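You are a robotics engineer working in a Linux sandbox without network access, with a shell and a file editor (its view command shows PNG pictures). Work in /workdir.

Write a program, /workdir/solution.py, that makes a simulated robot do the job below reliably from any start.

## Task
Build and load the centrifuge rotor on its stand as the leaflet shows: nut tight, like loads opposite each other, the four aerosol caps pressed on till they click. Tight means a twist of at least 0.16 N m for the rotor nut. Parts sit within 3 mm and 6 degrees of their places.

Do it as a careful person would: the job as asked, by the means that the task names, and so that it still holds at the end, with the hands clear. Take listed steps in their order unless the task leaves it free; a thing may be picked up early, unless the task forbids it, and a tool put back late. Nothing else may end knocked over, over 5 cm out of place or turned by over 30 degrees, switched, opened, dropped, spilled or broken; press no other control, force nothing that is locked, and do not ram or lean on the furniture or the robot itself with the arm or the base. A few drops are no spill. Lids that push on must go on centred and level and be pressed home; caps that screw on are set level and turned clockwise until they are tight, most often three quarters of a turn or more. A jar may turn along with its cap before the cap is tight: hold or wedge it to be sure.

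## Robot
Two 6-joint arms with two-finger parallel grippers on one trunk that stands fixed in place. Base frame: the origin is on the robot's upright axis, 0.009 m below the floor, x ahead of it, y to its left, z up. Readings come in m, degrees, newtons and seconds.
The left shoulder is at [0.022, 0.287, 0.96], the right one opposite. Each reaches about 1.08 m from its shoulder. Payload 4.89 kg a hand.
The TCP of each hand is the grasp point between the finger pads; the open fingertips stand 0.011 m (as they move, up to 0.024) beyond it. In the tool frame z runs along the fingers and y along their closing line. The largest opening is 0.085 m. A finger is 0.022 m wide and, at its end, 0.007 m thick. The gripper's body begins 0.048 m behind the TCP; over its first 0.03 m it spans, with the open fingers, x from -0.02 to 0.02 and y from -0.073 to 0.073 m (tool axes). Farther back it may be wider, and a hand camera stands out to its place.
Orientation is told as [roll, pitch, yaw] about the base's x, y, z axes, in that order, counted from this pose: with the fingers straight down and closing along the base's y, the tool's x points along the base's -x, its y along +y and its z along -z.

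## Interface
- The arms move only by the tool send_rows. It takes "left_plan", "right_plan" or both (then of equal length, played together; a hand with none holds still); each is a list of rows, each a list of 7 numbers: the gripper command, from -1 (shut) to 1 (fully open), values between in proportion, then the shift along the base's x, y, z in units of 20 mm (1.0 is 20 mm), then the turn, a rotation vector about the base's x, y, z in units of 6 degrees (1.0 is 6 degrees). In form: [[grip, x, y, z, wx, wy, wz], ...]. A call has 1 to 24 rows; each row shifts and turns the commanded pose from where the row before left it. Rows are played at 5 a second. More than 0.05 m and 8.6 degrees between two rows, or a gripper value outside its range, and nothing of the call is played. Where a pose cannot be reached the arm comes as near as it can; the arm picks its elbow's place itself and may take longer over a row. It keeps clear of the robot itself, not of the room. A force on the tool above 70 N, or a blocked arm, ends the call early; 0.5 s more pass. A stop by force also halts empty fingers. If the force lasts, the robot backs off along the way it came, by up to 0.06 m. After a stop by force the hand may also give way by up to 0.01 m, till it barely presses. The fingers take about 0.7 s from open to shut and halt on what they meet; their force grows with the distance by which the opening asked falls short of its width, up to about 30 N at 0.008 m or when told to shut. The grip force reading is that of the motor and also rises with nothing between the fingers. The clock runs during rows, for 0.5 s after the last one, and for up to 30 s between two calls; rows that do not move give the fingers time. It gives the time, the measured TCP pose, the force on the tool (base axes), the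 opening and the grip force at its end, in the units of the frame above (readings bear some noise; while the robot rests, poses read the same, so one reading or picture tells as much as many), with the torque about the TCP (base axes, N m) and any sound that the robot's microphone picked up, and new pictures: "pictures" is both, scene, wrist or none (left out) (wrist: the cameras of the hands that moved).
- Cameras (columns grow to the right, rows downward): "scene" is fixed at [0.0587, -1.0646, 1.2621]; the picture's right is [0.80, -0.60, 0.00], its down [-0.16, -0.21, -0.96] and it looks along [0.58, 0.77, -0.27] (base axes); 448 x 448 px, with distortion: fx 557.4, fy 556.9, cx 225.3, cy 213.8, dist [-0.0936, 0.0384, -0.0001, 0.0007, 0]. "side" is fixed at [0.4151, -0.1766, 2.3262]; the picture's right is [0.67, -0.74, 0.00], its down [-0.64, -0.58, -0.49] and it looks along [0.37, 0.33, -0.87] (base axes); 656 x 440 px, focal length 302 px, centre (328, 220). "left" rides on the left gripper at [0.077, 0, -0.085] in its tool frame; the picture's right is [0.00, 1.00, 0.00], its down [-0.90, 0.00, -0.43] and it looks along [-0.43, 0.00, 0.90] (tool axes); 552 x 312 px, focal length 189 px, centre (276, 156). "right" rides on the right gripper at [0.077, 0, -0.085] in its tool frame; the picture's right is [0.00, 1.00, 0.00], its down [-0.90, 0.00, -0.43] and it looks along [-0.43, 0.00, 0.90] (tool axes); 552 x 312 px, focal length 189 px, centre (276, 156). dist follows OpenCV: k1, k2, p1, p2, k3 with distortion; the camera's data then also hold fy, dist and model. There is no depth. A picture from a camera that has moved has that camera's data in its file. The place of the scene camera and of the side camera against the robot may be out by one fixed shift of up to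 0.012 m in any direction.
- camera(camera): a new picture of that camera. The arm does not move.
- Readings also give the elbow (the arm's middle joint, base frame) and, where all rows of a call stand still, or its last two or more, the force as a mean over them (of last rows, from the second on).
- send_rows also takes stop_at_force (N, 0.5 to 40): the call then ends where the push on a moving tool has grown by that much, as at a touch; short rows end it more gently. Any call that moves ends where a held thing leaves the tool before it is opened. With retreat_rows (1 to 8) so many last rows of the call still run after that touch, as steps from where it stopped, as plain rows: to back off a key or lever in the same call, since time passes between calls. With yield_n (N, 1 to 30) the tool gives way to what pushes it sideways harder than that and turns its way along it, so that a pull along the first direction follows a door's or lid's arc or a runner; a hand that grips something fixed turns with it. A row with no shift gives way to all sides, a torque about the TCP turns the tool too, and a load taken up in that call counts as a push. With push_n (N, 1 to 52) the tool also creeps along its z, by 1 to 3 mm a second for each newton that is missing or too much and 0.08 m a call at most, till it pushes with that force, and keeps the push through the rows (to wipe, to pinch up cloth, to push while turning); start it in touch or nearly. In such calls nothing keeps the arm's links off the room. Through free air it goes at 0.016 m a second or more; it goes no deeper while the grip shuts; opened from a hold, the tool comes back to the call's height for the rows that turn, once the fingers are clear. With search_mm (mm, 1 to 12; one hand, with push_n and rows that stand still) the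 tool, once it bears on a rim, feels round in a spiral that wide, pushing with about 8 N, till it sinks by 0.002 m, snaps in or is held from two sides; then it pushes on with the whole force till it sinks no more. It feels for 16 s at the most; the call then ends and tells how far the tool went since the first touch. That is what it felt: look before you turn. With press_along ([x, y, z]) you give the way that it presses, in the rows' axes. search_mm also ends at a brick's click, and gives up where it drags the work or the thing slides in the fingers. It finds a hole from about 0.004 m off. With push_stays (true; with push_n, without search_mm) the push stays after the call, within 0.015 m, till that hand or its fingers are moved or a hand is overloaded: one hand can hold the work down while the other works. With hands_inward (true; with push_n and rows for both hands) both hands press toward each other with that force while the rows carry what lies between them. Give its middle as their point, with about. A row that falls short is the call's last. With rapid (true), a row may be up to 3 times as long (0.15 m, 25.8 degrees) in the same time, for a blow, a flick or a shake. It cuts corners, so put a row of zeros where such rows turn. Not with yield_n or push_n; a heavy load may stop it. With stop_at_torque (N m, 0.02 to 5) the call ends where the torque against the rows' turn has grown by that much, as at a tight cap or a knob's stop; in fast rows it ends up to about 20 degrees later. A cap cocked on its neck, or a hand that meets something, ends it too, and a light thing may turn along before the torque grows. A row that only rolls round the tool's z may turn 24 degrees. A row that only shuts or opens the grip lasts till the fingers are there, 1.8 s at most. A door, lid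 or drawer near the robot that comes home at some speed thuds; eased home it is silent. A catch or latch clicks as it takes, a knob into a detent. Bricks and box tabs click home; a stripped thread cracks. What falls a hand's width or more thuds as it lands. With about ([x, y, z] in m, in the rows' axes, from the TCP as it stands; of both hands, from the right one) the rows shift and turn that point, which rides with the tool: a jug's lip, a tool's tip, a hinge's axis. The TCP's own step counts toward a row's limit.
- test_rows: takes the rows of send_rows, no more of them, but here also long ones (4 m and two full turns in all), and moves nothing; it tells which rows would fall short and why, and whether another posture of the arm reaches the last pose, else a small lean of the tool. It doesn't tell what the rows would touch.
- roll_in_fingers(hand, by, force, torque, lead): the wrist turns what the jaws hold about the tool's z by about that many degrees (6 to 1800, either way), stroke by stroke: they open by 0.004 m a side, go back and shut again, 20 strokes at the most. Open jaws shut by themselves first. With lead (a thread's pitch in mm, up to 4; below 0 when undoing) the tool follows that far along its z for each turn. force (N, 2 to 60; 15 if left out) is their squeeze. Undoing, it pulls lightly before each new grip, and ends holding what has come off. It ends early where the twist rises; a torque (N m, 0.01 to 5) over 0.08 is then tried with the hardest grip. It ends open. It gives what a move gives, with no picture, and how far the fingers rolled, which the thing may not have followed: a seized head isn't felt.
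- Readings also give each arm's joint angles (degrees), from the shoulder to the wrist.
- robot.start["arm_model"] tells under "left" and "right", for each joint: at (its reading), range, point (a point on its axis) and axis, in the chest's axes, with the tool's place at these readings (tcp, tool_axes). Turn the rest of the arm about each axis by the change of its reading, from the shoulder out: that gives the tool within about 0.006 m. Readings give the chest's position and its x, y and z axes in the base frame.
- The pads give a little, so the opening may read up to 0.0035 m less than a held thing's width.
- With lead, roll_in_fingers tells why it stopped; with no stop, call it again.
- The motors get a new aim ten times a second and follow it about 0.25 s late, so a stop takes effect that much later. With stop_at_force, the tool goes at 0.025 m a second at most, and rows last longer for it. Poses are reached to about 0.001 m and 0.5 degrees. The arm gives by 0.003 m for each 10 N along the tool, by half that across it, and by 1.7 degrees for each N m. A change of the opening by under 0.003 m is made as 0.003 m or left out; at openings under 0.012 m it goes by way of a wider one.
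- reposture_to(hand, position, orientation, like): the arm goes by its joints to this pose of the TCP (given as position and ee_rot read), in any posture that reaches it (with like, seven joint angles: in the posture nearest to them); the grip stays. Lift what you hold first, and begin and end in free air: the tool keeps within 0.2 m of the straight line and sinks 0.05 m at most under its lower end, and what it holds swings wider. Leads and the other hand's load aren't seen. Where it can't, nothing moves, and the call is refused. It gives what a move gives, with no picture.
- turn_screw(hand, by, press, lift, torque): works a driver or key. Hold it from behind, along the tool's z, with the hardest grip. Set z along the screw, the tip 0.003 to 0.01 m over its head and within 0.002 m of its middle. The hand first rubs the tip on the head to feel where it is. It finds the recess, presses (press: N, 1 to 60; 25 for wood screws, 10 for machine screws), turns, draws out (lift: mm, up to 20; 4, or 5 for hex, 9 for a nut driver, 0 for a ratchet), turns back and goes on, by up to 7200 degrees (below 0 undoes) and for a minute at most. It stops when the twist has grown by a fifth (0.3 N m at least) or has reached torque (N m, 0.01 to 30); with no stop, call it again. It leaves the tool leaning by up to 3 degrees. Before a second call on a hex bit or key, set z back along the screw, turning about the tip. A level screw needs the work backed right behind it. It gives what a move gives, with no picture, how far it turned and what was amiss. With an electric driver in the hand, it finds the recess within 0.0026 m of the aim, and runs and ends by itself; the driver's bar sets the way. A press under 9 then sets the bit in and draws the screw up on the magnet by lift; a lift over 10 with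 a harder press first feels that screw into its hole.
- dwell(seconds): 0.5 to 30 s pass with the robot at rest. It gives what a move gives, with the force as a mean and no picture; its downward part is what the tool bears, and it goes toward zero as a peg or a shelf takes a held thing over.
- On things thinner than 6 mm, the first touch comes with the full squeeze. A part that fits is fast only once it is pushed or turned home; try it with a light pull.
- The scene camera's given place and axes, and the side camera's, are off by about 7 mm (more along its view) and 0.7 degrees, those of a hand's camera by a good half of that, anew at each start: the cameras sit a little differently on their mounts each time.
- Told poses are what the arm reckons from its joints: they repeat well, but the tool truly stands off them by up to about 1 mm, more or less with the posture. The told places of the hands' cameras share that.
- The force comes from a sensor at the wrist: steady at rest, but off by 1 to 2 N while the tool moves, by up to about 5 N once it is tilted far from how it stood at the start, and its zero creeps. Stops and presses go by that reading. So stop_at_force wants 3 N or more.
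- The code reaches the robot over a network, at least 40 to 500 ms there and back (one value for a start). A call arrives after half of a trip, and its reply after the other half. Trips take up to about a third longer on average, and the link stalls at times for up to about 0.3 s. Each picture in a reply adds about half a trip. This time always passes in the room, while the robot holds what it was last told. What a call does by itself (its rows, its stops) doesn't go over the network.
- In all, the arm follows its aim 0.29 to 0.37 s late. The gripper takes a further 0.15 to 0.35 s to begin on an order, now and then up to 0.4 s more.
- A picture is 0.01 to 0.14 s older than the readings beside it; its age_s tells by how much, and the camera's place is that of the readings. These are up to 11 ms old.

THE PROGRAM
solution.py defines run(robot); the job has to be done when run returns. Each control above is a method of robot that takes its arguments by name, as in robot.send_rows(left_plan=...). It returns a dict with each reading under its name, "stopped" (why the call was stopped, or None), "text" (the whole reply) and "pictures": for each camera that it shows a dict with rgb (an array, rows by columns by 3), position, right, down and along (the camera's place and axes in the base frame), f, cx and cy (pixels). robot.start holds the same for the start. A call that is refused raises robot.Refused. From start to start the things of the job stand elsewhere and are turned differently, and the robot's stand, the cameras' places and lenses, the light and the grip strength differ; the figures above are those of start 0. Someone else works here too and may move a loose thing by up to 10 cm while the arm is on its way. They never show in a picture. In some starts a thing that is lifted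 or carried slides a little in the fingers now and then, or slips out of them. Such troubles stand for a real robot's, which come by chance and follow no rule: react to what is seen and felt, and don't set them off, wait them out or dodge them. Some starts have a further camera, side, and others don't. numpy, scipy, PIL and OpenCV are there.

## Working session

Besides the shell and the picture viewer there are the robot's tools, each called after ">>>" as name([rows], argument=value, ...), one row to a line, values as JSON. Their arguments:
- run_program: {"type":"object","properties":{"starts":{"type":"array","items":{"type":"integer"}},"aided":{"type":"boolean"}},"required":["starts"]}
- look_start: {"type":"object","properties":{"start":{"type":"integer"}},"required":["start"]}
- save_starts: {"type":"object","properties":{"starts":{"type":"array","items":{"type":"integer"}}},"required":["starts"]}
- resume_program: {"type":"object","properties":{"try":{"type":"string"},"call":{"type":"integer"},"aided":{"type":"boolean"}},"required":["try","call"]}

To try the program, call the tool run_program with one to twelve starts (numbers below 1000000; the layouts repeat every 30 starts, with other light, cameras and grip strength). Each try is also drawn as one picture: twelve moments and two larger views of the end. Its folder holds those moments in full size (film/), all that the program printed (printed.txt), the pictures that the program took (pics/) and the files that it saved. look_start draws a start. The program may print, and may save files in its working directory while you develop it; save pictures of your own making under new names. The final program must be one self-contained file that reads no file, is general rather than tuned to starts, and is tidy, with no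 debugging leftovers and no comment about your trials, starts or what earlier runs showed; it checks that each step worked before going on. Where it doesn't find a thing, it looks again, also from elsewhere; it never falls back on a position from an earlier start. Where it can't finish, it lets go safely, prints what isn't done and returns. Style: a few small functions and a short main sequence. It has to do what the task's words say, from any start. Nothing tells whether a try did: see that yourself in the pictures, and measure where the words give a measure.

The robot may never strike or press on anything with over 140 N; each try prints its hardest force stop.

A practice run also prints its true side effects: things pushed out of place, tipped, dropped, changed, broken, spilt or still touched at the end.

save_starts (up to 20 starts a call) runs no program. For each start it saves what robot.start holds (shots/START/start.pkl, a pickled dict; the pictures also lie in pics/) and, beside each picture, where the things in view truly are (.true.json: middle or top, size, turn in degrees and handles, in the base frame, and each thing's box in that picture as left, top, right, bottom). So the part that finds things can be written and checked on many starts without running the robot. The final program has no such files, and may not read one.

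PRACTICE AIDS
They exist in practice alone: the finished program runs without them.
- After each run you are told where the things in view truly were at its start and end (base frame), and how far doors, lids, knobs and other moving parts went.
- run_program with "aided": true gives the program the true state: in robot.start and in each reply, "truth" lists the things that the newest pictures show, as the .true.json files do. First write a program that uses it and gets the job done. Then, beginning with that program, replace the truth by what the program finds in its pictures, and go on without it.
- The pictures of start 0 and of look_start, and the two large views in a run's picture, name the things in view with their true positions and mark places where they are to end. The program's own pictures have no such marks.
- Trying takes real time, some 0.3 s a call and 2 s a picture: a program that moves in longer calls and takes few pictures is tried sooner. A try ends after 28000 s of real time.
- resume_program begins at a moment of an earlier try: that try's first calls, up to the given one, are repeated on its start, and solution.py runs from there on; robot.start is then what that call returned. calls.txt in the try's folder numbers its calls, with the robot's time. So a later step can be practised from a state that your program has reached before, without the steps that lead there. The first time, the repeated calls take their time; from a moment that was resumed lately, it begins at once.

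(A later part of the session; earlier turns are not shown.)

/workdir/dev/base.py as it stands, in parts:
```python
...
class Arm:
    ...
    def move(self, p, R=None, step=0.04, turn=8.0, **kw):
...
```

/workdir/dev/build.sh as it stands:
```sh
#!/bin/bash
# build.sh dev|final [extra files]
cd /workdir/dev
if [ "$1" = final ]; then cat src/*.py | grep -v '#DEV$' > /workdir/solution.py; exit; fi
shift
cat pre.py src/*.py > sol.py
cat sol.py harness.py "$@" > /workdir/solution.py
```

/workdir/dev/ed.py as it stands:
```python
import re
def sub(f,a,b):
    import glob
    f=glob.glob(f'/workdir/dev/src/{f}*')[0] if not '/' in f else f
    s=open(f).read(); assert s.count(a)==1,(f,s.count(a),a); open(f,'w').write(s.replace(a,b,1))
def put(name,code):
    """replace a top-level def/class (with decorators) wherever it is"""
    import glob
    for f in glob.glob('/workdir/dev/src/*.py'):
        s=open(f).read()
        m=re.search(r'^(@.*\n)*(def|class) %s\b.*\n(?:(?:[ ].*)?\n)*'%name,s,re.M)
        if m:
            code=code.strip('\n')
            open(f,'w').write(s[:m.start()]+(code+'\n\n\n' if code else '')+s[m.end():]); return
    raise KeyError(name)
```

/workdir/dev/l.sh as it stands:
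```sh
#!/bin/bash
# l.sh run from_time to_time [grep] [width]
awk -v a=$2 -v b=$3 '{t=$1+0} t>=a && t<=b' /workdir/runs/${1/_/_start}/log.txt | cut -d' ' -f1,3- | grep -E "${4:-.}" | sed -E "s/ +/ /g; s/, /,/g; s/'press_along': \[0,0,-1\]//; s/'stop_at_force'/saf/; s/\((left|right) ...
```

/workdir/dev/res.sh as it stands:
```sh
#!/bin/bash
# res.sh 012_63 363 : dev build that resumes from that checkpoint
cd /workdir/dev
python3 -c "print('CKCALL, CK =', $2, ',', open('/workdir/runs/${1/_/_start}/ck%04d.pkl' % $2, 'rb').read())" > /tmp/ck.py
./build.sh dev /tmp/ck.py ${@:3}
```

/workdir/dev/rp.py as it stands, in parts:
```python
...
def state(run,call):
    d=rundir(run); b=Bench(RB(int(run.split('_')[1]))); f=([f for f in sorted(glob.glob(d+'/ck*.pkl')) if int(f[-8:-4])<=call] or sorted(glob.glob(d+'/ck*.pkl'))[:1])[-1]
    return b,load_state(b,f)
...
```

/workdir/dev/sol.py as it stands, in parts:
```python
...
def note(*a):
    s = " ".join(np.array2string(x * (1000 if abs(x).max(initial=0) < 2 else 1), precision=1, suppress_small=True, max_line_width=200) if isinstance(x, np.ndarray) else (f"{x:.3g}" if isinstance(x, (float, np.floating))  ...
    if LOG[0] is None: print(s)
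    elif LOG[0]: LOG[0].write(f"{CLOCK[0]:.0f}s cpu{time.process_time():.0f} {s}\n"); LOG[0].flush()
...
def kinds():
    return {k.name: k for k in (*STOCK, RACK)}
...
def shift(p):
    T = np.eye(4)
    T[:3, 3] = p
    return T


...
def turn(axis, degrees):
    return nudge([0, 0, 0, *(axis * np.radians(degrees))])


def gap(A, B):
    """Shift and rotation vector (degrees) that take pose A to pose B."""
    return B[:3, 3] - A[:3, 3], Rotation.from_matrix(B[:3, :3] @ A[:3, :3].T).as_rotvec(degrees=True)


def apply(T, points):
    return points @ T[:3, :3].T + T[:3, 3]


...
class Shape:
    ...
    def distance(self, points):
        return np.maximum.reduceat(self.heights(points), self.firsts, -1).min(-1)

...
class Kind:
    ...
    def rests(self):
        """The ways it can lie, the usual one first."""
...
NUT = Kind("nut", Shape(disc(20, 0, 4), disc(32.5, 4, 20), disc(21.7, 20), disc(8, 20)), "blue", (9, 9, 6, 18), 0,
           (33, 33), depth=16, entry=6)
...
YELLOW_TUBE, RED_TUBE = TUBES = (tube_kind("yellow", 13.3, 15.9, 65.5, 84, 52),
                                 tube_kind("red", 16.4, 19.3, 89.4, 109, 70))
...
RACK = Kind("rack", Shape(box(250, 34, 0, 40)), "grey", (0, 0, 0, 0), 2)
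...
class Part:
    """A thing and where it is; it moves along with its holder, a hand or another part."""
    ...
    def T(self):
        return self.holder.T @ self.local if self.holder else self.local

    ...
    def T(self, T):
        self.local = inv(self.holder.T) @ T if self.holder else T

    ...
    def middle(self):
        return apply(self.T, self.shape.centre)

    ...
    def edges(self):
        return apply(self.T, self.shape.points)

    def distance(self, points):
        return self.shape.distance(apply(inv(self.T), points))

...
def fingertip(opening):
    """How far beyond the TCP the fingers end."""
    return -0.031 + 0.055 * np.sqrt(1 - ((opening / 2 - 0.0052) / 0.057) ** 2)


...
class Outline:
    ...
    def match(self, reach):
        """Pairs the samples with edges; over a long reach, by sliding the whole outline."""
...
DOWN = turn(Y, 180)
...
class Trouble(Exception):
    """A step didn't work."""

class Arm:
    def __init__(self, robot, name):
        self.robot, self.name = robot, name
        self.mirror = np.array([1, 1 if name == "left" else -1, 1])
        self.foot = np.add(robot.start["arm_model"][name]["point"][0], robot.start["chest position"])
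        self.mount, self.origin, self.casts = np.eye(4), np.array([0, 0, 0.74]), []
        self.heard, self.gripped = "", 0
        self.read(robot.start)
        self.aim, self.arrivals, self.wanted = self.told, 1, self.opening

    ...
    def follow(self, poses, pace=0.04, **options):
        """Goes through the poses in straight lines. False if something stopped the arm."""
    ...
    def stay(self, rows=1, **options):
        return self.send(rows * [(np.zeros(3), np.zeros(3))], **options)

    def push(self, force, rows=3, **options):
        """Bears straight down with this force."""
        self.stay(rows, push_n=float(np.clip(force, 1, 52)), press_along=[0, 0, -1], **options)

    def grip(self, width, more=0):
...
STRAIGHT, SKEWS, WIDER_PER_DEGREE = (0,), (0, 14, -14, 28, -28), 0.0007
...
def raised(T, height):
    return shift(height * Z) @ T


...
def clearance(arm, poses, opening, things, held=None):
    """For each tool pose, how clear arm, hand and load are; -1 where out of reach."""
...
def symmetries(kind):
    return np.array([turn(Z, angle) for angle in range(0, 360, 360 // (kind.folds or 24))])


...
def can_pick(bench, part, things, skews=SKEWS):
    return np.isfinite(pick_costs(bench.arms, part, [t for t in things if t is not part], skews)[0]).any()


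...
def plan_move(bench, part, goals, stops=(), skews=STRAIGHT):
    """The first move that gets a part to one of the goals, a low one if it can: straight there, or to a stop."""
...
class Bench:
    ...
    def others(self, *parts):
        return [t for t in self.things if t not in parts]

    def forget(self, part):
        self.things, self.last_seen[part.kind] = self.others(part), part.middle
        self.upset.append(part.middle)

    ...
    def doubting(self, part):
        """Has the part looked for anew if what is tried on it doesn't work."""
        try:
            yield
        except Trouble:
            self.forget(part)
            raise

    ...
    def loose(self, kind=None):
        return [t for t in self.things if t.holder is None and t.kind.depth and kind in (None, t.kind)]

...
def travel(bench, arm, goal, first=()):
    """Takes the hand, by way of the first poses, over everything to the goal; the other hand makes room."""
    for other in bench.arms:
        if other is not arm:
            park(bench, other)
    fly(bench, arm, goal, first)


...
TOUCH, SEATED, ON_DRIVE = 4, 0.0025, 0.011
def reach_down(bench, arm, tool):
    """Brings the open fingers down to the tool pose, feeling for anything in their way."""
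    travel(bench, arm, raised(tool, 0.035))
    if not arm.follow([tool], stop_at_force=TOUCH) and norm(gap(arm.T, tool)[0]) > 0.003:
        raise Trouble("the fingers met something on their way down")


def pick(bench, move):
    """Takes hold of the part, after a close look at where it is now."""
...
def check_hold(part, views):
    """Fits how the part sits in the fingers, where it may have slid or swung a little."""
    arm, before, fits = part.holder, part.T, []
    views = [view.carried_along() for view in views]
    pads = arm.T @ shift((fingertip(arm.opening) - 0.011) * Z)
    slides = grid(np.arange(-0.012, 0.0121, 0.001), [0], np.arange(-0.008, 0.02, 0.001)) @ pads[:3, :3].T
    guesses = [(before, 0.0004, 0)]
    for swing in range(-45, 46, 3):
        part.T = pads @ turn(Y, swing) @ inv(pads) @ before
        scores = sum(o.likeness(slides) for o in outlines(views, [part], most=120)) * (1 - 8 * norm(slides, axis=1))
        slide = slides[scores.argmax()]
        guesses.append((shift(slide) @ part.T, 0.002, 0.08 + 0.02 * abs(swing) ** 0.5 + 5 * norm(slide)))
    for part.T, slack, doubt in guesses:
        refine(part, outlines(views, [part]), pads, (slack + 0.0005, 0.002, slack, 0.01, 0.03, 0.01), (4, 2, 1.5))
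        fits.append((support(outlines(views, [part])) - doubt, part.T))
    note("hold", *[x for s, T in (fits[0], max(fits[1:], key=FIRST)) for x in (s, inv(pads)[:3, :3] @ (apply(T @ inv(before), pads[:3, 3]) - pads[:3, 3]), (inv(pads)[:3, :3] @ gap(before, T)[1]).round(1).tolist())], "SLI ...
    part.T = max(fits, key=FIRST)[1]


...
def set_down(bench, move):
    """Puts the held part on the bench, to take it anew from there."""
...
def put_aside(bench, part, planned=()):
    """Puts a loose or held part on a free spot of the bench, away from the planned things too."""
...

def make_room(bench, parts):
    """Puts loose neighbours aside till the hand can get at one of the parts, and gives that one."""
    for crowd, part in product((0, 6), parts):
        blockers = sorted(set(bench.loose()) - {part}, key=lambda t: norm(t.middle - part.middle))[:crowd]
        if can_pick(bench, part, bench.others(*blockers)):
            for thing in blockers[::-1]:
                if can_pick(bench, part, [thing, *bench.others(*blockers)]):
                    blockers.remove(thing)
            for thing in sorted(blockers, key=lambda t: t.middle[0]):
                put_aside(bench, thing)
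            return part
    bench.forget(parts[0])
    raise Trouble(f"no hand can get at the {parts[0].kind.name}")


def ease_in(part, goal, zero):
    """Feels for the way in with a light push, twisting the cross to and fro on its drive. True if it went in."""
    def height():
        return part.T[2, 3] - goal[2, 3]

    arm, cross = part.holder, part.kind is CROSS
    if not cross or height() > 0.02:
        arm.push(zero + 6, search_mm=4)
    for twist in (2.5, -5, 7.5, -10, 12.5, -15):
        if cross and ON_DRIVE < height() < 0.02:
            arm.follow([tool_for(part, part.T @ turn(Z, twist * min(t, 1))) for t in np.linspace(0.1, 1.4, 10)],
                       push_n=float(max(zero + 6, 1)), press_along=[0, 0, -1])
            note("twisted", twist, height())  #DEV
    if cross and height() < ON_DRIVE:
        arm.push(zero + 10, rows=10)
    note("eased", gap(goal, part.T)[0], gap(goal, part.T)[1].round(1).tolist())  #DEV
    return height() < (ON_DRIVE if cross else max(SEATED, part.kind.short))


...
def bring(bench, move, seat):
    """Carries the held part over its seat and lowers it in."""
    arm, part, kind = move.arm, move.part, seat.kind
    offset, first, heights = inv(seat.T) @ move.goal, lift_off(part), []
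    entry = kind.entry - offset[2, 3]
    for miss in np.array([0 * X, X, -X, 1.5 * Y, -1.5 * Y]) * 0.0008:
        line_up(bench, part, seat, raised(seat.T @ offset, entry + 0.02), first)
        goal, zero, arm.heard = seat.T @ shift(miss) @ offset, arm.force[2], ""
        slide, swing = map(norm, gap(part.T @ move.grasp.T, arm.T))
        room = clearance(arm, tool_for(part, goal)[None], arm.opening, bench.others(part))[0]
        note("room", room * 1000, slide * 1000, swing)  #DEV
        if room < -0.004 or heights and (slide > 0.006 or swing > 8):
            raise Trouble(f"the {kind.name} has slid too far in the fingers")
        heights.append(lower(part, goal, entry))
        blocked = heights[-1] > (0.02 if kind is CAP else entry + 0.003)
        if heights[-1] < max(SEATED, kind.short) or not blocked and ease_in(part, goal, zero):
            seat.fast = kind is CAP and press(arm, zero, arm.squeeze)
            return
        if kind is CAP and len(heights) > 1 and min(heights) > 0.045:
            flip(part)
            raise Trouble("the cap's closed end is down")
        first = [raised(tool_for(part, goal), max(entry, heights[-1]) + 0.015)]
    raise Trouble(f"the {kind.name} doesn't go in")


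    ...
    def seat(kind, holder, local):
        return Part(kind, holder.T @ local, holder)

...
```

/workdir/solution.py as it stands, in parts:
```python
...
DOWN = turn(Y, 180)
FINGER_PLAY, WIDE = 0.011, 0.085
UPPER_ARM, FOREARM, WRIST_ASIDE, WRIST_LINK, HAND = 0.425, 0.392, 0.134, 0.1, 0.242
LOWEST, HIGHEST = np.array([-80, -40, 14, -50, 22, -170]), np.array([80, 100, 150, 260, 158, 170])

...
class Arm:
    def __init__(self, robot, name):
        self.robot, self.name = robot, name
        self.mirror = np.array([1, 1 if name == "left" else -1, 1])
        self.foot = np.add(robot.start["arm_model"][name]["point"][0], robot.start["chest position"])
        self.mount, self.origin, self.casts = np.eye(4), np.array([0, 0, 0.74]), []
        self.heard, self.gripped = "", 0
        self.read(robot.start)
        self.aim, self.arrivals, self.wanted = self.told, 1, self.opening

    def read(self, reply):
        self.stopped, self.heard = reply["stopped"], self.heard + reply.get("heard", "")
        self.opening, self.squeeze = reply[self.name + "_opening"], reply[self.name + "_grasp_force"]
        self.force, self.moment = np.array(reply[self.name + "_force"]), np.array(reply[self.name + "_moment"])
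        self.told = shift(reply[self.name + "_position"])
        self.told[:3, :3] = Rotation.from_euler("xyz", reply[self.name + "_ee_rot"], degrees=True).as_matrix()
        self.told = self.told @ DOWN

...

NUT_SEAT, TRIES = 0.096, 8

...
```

```bash
cd /workdir/dev; python3 - <<'E'
from ed import *
sub('8_','0.08 + 0.02 * abs(swing) ** 0.5 + 5 * norm(slide)','0.08 + per_degree * abs(swing) + 5 * norm(slide)')
sub('8_','''    guesses = [(before, 0.0004, 0)]
''','''    guesses, per_degree = [(before, 0.0004, 0)], 0.0045 if part.kind.folds else 0.012
''')
sub('8_','for miss in np.array([0 * X, X, -X, 1.5 * Y, -1.5 * Y]) * 0.0008:','for miss in np.outer((0, 0.0007, -0.0007), X + Y):')
sub('8_','if room < -0.004 or heights and (slide > 0.006 or swing > 8):','if room < -0.004 or heights and swing > 8:')
sub('8_','slide, swing = map(norm, gap(part.T @ move.grasp.T, arm.T))','swing = norm(gap(part.T @ move.grasp.T, arm.T)[1])')
sub('8_','room * 1000, slide * 1000, swing','room * 1000, swing')
E
./build.sh dev; cat t_drop.py; (timeout 500 python3 t_drop.py 11 70 > o1 2>&1 &) ; timeout 500 python3 t_drop.py 12 70 > o2 2>&1; sleep 20; tail -n 12 o1 o2 | cut -c1-200
```

```text
from rp import *
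import re
sol.note=lambda *a:None
print({k.name:len(grasps(k)) for k in STOCK if k.depth})
rng=np.random.default_rng(int(sys.argv[1])); res={}
for run in sorted(glob.glob('/workdir/runs/012_*')):
    cks=sorted(glob.glob(run+'/ck*.pkl'))
    for f in rng.choice(cks,int(sys.argv[2])):
        b=Bench(RB(int(run.split('start')[1]))); seats=load_state(b,f)
        if b.ckname not in kinds(): continue
        kind=kinds()[b.ckname]; seat=[s for s in seats if s not in b.things][0]
        if not b.loose(kind) or seat.kind is not kind: continue
        part=rng.choice(b.loose(kind)); others=b.others(part)
        p=part.middle+(b.stand.middle-part.middle)*rng.uniform(0,.6)+rng.normal(0,.06 if kind in TUBES else .03,3)
        if p[0]<.58 or p[1]>.6: continue
        rest=kind.rests[1 if kind in TUBES else rng.integers(len(kind.rests))]
        part.T=shift(p*[1,1,0])@turn(Z,rng.uniform(0,360))@rest
        for i in range(100):
            pts=apply(part.T,part.shape.points); hit=[t for t in others if t.distance(pts).min()<0]
            if not hit: break
            part.T=shift(0.002*unit((part.middle-hit[0].middle)*[1,1,0]))@part.T
        else: continue
        t0=time.time()
        r='straight' if can_pick(b,part,b.things,STRAIGHT) else 'skew' if can_pick(b,part,b.things) else 'room' if can_pick(b,part,b.others(*b.loose())) else 'NONE'
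        if r=='straight':
            try: m=best_move(b,[part],seat); r='direct' if m.final else 'stops%d'%(m.cost//7)
            except Trouble: r='NOPLAN'
        res.setdefault(kind.name,Counter())[r]+=1
        if r.isupper() or time.time()-t0>15: print(r,run[-2:],f[-8:-4],kind.name,(part.middle*1000).round(),part.T[:3,2].round(2),(b.stand.middle*1000).round()[:2],round(time.time()-t0))
for k,v in res.items(): print(k,dict(v))
==> o1 <==

==> o2 <==
```

```bash
cd /workdir/dev; (timeout 560 python3 -u t_drop.py 11 16 > o1 2>&1 &) ; timeout 560 python3 -u t_drop.py 12 16 > o2 2>&1; sleep 10; tail -n 22 o1 o2 | cut -c1-150
```

```text
==> o1 <==
{'cross': 90, 'yellow adapter': 114, 'red adapter': 114, 'red tube': 62, 'yellow tube': 68, 'nut': 87, 'bucket': 112, 'cap': 130}
NONE 35 0303 yellow tube [ 704. -279.    8.] [0.3  0.95 0.02] [833.  51.] 0
NONE 40 0277 yellow tube [ 743. -196.    8.] [-0.02 -1.    0.02] [825.   8.] 0
NONE 43 0228 red adapter [996.  20.  22.] [ 0.99 -0.17  0.  ] [857. -32.] 0
NONE 46 0289 red tube [ 731. -294.    9.] [-0.03 -1.    0.02] [804.  -1.] 0
NONE 49 0268 yellow tube [683. -60.   8.] [0.03 1.   0.02] [893. 126.] 0
NONE 49 0296 yellow tube [ 761. -206.    8.] [-0.05 -1.    0.02] [893. 126.] 0
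NONE 59 0279 yellow tube [ 746. -180.    8.] [-0.12  0.99  0.02] [856.  18.] 0
NONE 63 0349 yellow tube [914.  80.   8.] [0.98 0.19 0.02] [883. 209.] 0
bucket {'stops2': 4, 'direct': 16, 'stops1': 12, 'room': 3, 'skew': 2}
cap {'direct': 12, 'stops1': 8}
red adapter {'stops1': 7, 'direct': 5, 'stops2': 2, 'NONE': 1}
yellow tube {'direct': 8, 'stops1': 18, 'NONE': 6, 'skew': 1, 'stops2': 1}
cross {'direct': 14}
yellow adapter {'direct': 2, 'stops2': 4, 'room': 1, 'skew': 2, 'stops1': 5}
red tube {'direct': 6, 'stops1': 3, 'stops2': 1, 'NONE': 1, 'room': 1}
nut {'direct': 6, 'stops1': 3, 'stops2': 2}

==> o2 <==
{'cross': 90, 'yellow adapter': 114, 'red adapter': 114, 'red tube': 62, 'yellow tube': 68, 'nut': 87, 'bucket': 112, 'cap': 130}
NONE 42 0191 bucket [1164.  553.   20.] [-0.9   0.43  0.05] [849.  33.] 0
NONE 63 0306 yellow tube [1009.  293.    8.] [-0.98 -0.22  0.02] [883. 209.] 0
yellow tube {'stops1': 17, 'direct': 10, 'NONE': 1}
bucket {'direct': 13, 'stops1': 18, 'skew': 6, 'stops2': 2, 'room': 3, 'NONE': 1}
cap {'stops1': 21, 'direct': 19}
nut {'stops1': 4, 'direct': 4, 'stops2': 1}
yellow adapter {'stops1': 4, 'direct': 4, 'skew': 2, 'stops2': 5}
red adapter {'stops1': 7, 'stops2': 1, 'direct': 2, 'skew': 2}
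red tube {'stops1': 13, 'direct': 3}
cross {'direct': 8}
```

```bash
cd /workdir/dev; python3 - <<'E'
from ed import *
put('make_room','''
def drag_out(bench, part):
    """Draws a part that no hand can grasp a little into the open, with the fingertips on top of it."""
    def openness(way):
        return np.min([t.distance(part.edges + way) for t in things], 0).mean() - 0.2 * way[0]

    things, top, headings = bench.others(part), np.r_[part.middle[:2], part.edges[:, 2].max()], symmetries(NUT)
    way = max(0.03 * headings[:, :3, 0], key=openness)
    tools = np.array([shift(top) @ T @ turn(Y, tilt) @ DOWN @ shift([edge, 0, -fingertip(0)]) for T in headings
                      for tilt in range(-50, 51, 10) for edge in (-0.007, 0.007) if tilt * edge >= -0.07])
    rooms = np.array([np.min([clearance(arm, shift(move) @ tools, 0, things) for move in (0 * way, way, 0.04 * Z)], 0)
                      for arm in bench.arms])
    a, t = np.unravel_index((np.minimum(rooms, 0.004) - 0.003 * tools[:, 2, 2]).argmax(), rooms.shape)
    note("drag", way, rooms[a, t], tools[t][:3, 2], tools[t][:3, 0])  #DEV
    if rooms[a, t] > 0:
        arm = bench.arms[a]
        arm.wanted = 0
        travel(bench, arm, raised(tools[t], 0.02))
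        zero = arm.force[2]
        arm.follow([raised(tools[t], -0.008)], pace=0.002, stop_at_force=TOUCH)
        arm.follow([shift(way) @ arm.T], pace=0.002, **bearing(zero + 4))
        arm.follow([raised(arm.T, 0.03)])


def make_room(bench, parts):
    """Puts loose neighbours aside till the hand can get at one of the parts, and gives that one."""
    for crowd, part in product((0, 6), parts):
        blockers = sorted(set(bench.loose()) - {part}, key=lambda t: norm(t.middle - part.middle))[:crowd]
        if can_pick(bench, part, bench.others(*blockers)):
            for thing in blockers[::-1]:
                if can_pick(bench, part, [thing, *bench.others(*blockers)]):
                    blockers.remove(thing)
            for thing in sorted(blockers, key=lambda t: t.middle[0]):
                put_aside(bench, thing)
            return part
    with bench.doubting(parts[0]):
        drag_out(bench, parts[0])
        raise Trouble(f"no hand can get at the {parts[0].kind.name}")
''')
sub('5_','''        """Bears straight down with this force."""
        self.stay(rows, push_n=float(np.clip(force, 1, 52)), press_along=[0, 0, -1], **options)
''','''        self.stay(rows, **bearing(force), **options)
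''')
sub('5_','''class Arm:
''','''def bearing(force):
    """The options with which a move bears straight down with this force."""
    return {"push_n": float(np.clip(force, 1, 52)), "press_along": [0, 0, -1]}


class Arm:
''')
sub('8_','push_n=float(max(zero + 6, 1)), press_along=[0, 0, -1])','**bearing(zero + 6))')
E
./build.sh dev; cat x_top.py; cat > q4.py <<'E'
from rp import *
class Stop(Exception): pass
def tr(*a): raise Stop
sol.travel=tr
for l in open('o1').readlines()+open('o2').readlines():
    import re
    m=re.match(r'NONE (\d+) (\d+) ([a-z ]+) \[(.*?)\] \[(.*?)\]',l)
    if not m: continue
    b,seats=state('012_'+m[1],int(m[2])); kind=kinds()[m[3]]; p=np.array(m[4].split(),float)/1000; z=np.array(m[5].split(),float)
    part=min(b.loose(kind),key=lambda t:norm(t.middle-p))
    rest=min(kind.rests[1:3],key=lambda r:abs(apply(r,kind.shape.centre)[2]-p[2]))
    part.T=max((shift(p*[1,1,0])@turn(Z,a)@rest for a in range(360)),key=lambda T:T[:3,2]@z)
    print(l.strip()[:60],end=' ')
    try: drag_out(b,part)
    except Stop: pass
E
python3 q4.py
```

```text
_press = press
def press(arm, zero, most):
    return _press(arm, zero, most) if most == 52 else "snap" in arm.heard
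NONE 35 0303 yellow tube [ 704. -279.    8.] [0.3  0.95 0.02 drag [30.  0.  0.] 0.00738 [-173.6    0.  -984.8] [-984.8    0.   173.6]
NONE 40 0277 yellow tube [ 743. -196.    8.] [-0.02 -1.    0 drag [30.  0.  0.] 0.00526 [    0.     0. -1000.] [-1000.     0.    -0.]
NONE 43 0228 red adapter [996.  20.  22.] [ 0.99 -0.17  0.   drag [29.   7.8  0. ] 0.00361 [ 454.5 -454.5 -766. ] [ 541.7 -541.7  642.8]
NONE 46 0289 red tube [ 731. -294.    9.] [-0.03 -1.    0.02 drag [30.  0.  0.] 0.00442 [    0.     0. -1000.] [-1000.     0.    -0.]
NONE 49 0268 yellow tube [683. -60.   8.] [0.03 1.   0.02] [ drag [-30.   0.   0.] 0.00459 [    0.     0. -1000.] [-1000.     0.    -0.]
NONE 49 0296 yellow tube [ 761. -206.    8.] [-0.05 -1.    0 drag [30.  0.  0.] 0.00736 [-173.6    0.  -984.8] [-984.8    0.   173.6]
NONE 59 0279 yellow tube [ 746. -180.    8.] [-0.12  0.99  0 drag [30.  0.  0.] 0.00573 [    0.     0. -1000.] [-1000.     0.    -0.]
NONE 63 0349 yellow tube [914.  80.   8.] [0.98 0.19 0.02] [ drag [ -0. -30.   0.] 0.0127 [ 250.  433. -866.] [-433. -750. -500.]
NONE 42 0191 bucket [1164.  553.   20.] [-0.9   0.43  0.05]  drag [ 0. 30.  0.] -1 [    0.     0. -1000.] [-1000.     0.    -0.]
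NONE 63 0306 yellow tube [1009.  293.    8.] [-0.98 -0.22  0 drag [26. 15.  0.] 0.0136 [ 250. -433. -866.] [ 433. -750.  500.]
```

```bash
cd /workdir/dev; python3 - <<'E'
from ed import *
sub('8_','''    def openness(way):
        return np.min([t.distance(part.edges + way) for t in things], 0).mean() - 0.2 * way[0]
''','''    def openness(way):
        moved = Part(part.kind, shift(way) @ part.T)
        room = np.min([t.distance(moved.edges) for t in things], 0)
        return room.min() > 0 and can_pick(bench, moved, things, STRAIGHT), room.mean() - 0.2 * way[0]
''')
E
./build.sh dev; python3 q4.py | cut -c1-100; cat > x_lay.py <<'E'
_inst2, LAID = install, []
def install(bench, seat):
    """practice set-up: lays one tube gently on the bench and rolls it against the rack"""
    if seat.kind in TUBES and seat not in bench.things and len(bench.loose(seat.kind)) == 1 and seat.kind not in LAID:
        LAID.append(seat.kind); kind = seat.kind
        part = bench.loose(kind)[0]; rack = next(t for t in bench.things if t.kind is RACK)
        side = np.sign(rack.T[0, 1]) * (1 if kind is YELLOW_TUBE else -1)
        goals = [rack.T @ shift([0, side * 0.06, 0]) @ turn(Z, a) @ kind.rests[1] for a in (0, 180)]
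        move = plan_move(bench, part, goals); note("lay", move.cost)
        pick(bench, move); set_down(bench, move); arm = move.arm
        tools = np.array([rack.T @ shift([0, side * 0.09, fingertip(0) + 0.003]) @ turn(Z, a) @ DOWN for a in (90, 270)])
        tool = tools[np.argmin(tools[:, 0, 0])]; arm.wanted = 0.03
        reach_down(bench, arm, tool)
        arm.follow([shift(-side * rack.T[:3, 1] * (0.09 - 0.017 - kind.widths[0] - 0.010)) @ tool], pace=0.0015, stop_at_force=3)
        arm.follow([raised(arm.T, 0.05)], pace=0.004)
        bench.forget(part); raise Trouble("laid")
    _inst2(bench, seat)
E
./l.sh 021_85 0 2000 'checkp.*tube'
```

```text
NONE 35 0303 yellow tube [ 704. -279.    8.] [0.3  0.95 0.02 drag [30.  0.  0.] 0.00738 [-173.6    0
NONE 40 0277 yellow tube [ 743. -196.    8.] [-0.02 -1.    0 drag [30.  0.  0.] 0.00526 [    0.     
NONE 43 0228 red adapter [996.  20.  22.] [ 0.99 -0.17  0.   drag [29.   7.8  0. ] 0.00361 [ 454.5 -
NONE 46 0289 red tube [ 731. -294.    9.] [-0.03 -1.    0.02 drag [30.  0.  0.] 0.00442 [    0.     
NONE 49 0268 yellow tube [683. -60.   8.] [0.03 1.   0.02] [ drag [-30.   0.   0.] 0.00459 [    0.  
NONE 49 0296 yellow tube [ 761. -206.    8.] [-0.05 -1.    0 drag [30.  0.  0.] 0.00736 [-173.6    0
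NONE 59 0279 yellow tube [ 746. -180.    8.] [-0.12  0.99  0 drag [30.  0.  0.] 0.00573 [    0.     
NONE 63 0349 yellow tube [914.  80.   8.] [0.98 0.19 0.02] [ drag [ -0. -30.   0.] 0.0127 [ 250.  43
NONE 42 0191 bucket [1164.  553.   20.] [-0.9   0.43  0.05]  drag [ 0. 30.  0.] -1 [    0.     0. -1
NONE 63 0306 yellow tube [1009.  293.    8.] [-0.98 -0.22  0 drag [26. 15.  0.] 0.0136 [ 250. -433. 
588s == checkpoint call 236 red tube
625s == checkpoint call 251 yellow tube
665s == checkpoint call 267 yellow tube
701s == checkpoint call 282 yellow tube
728s == checkpoint call 296 yellow tube
755s == checkpoint call 310 red tube
```

```bash
cd /workdir/dev; ./res.sh 021_85 296 x_lay.py
```

```text
(no output)
```

>>> resume_program(try="021_start85", call=296)

```text
start 85: the program ran to its end; ended at 1294 s after 253 calls; force stops 0; side effects: none; picture: runs/022_start85/film.png
truly, at the start (base frame, m): rotor stand middle [0.834, -0.002, 0.786], turned -91.0 degrees; rotor cross middle [0.873, -0.268, 0.755], turned -25.0 degrees; rotor bucket middle [0.97, 0.152, 0.769], turned -104.0 degrees; yellow tube adapter middle [0.979, -0.033, 0.773], turned -5.0 degrees; short yellow sample tube middle [0.714, -0.2, 0.778], turned -91.0 degrees; short yellow sample tube middle [0.713, -0.238, 0.778], turned -91.0 degrees; rotor bucket middle [0.928, 0.238, 0.769], turned -90.0 degrees; red tube adapter middle [0.876, 0.157, 0.773], turned -153.0 degrees; long red sample tube middle [0.712, -0.276, 0.79], turned -91.0 degrees; rotor bucket middle [1.011, 0.338, 0.769], turned 29.0 degrees; yellow tube adapter middle [0.903, 0.3, 0.773], turned 83.0 degrees; short yellow sample tube middle [0.712, -0.314, 0.778], turned -91.0 degrees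; short yellow sample tube middle [0.711, -0.352, 0.778], turned -91.0 degrees; rotor bucket middle [0.822, 0.341, 0.769], turned -5.0 degrees; red tube adapter middle [0.689, 0.208, 0.773], turned -94.0 degrees; long red sample tube middle [0.711, -0.39, 0.79], turned -91.0 degrees
truly, at the end (base frame, m): rotor stand middle [0.834, -0.002, 0.786], turned -91.0 degrees; rotor cross middle [0.833, -0.002, 0.804], turned -1.0 degrees; rotor bucket middle [0.833, -0.074, 0.782], turned -91.0 degrees; yellow tube adapter middle [0.833, -0.073, 0.792], turned 89.0 degrees; short yellow sample tube middle [0.845, 0.069, 0.823], turned -47.0 degrees; short yellow sample tube middle [0.822, 0.069, 0.823], turned -93.0 degrees; rotor bucket middle [0.834, 0.071, 0.782], turned -91.0 degrees; red tube adapter middle [0.905, -0.002, 0.792], turned 180.0 degrees; long red sample tube middle [0.904, -0.001, 0.818], turned -74.0 degrees; rotor bucket middle [0.761, 0.0, 0.782], turned -1.0 degrees; yellow tube adapter middle [0.834, 0.07, 0.792], turned 89.0 degrees; short yellow sample tube middle [0.844, -0.073, 0.823], turned -16.0 degrees; short yellow sample tube middle [0.822, -0.072, 0.823], turned 113.0 degrees; rotor bucket middle [0.905, -0.002, 0.782], turned 0.0 degrees; red tube adapter middle [0.761, 0.001, 0.792], turned 179.0 degrees; long red sample tube middle [0.762, 0.001, 0.818], turned -70.0 degrees
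Done.
```

```bash
cd /workdir/dev; ./l.sh 022_85 0 3000 'lay|plan|drag|found|TROUBLE|tumbled' 150 | head -50
```

```text
729s lay 6.49
774s !! TROUBLE laid
786s found yellow tube 0.791 1 [ 736.1 -295.6 7.6] [-999.8 0. 17.5]
786s drag [30. 0. 0.] 0.00262 [-173.6 0. -984.8] [-984.8 0. 173.6]
799s !! TROUBLE no hand can get at the yellow tube
812s found yellow tube 0.719 1 [ 749.9 -295. 7.6] [-999.8 0. 17.5]
812s drag [30. 0. 0.] 0.0114 [ 0. 0. -1000.] [-1000. 0. -0.]
825s !! TROUBLE no hand can get at the yellow tube
838s found yellow tube 0.778 1 [ 762.3 -293.8 7.6] [-999.8 0. 17.5]
838s plan aside yellow tube 10.5 right (16,80,-28) [ 756.8 -335.4 6.9] [623. -80. 6.9] False
850s plan aside yellow tube 3.37 right (17,0,0) [ 728.2 -324.6 6.9] [623. -80. 6.9] False
861s plan yellow tube 11.2 right (16,80,0) [621.5 -78.9 6.9] [ 830. -233. 6.9] False
883s plan yellow tube 6.22 right (16,40,0) [ 829.7 -233.1 6.9] [821.2 -73.3 49.5] True
912s lay inf
925s !! TROUBLE a part is no longer where it was
945s plan red tube 3.22 right (19,0,0) [ 709.7 -389.7 4. ] [761.5 -0. 31.6] True
972s plan cap 3.87 left (58,20,0) [713. 148.3 0. ] [904.8 -2.5 81. ] True
1022s plan cap 5.19 left (58,-50,0) [832.2 170.6 21.1] [833. 69.7 81. ] True
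1078s plan cap 5.32 right (58,40,0) [681.4 25.1 21.1] [834.3 -73.9 81.2] True
1126s plan cap 5.16 left (58,40,0) [745.3 390. 21.1] [761.7 -0.6 81.1] True
```

```bash
cd /workdir/dev; python3 - <<'E'
from ed import *
sub('9_','NUT_SEAT, TRIES = 0.096, 8','NUT_SEAT, TRIES = 0.096, 10')
sub('5_','np.eye(4), np.array([0, 0, 0.74]), []','np.eye(4), USUAL_BENCH_HEIGHT * Z, []')
sub('5_','''FINGER_PLAY, WIDE = 0.011, 0.085
''','''FINGER_PLAY, WIDE = 0.011, 0.085
USUAL_BENCH_HEIGHT = 0.74  # where the calibration starts from
''')
E
./build.sh final; python3 -m pyflakes ../solution.py; awk 'length>120{print FILENAME": "FNR": "length}' ../solution.py; cat > lint.py <<'E'
import ast,re,collections
s=open('/workdir/solution.py').read(); t=ast.parse(s)
words=collections.Counter(re.findall(r'\w+',s))
for n in ast.walk(t):
    if isinstance(n,(ast.FunctionDef,ast.ClassDef)) and words[n.name]<2 and n.name!='run': print('unused',n.name)
    if isinstance(n,ast.alias) and words[n.asname or n.name]<2: print('unused import',n.name)
    if isinstance(n,ast.FunctionDef):
        st={x.id for x in ast.walk(n) if isinstance(x,ast.Name) and isinstance(x.ctx,ast.Store)}|{a.arg for a in n.args.args}
        ld={x.id for x in ast.walk(n) if isinstance(x,ast.Name) and isinstance(x.ctx,ast.Load)}
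        if st-ld-{'_','self'}: print(n.name,'unused',st-ld-{'_','self'})
        if n.end_lineno-n.lineno>27: print('long',n.name,n.end_lineno-n.lineno)
for n in t.body:
    if isinstance(n,ast.Assign):
        for x in ast.walk(n):
            if isinstance(x,ast.Name) and isinstance(x.ctx,ast.Store) and words[x.id]<2: print('unused const',x.id)
import builtins
defined={x.id for x in ast.walk(t) if isinstance(x,ast.Name) and isinstance(x.ctx,ast.Store)}|{n.name for n in ast.walk(t) if isinstance(n,(ast.FunctionDef,ast.ClassDef))}|{n.asname or n.name for n in ast.walk(t) if isinstance(n,ast.alias)}|{a.arg for a in ast.walk(t) if isinstance(a,ast.arg)}|set(dir(builtins))|{n.name for n in ast.walk(t) if isinstance(n,ast.ExceptHandler)}
print('undefined',{x.id for x in ast.walk(t) if isinstance(x,ast.Name)}-defined, len(s.splitlines()))
E
python3 lint.py; ./build.sh dev
```

```text
long find 33
undefined set() 1752
python3.13: No module named pyflakes
```

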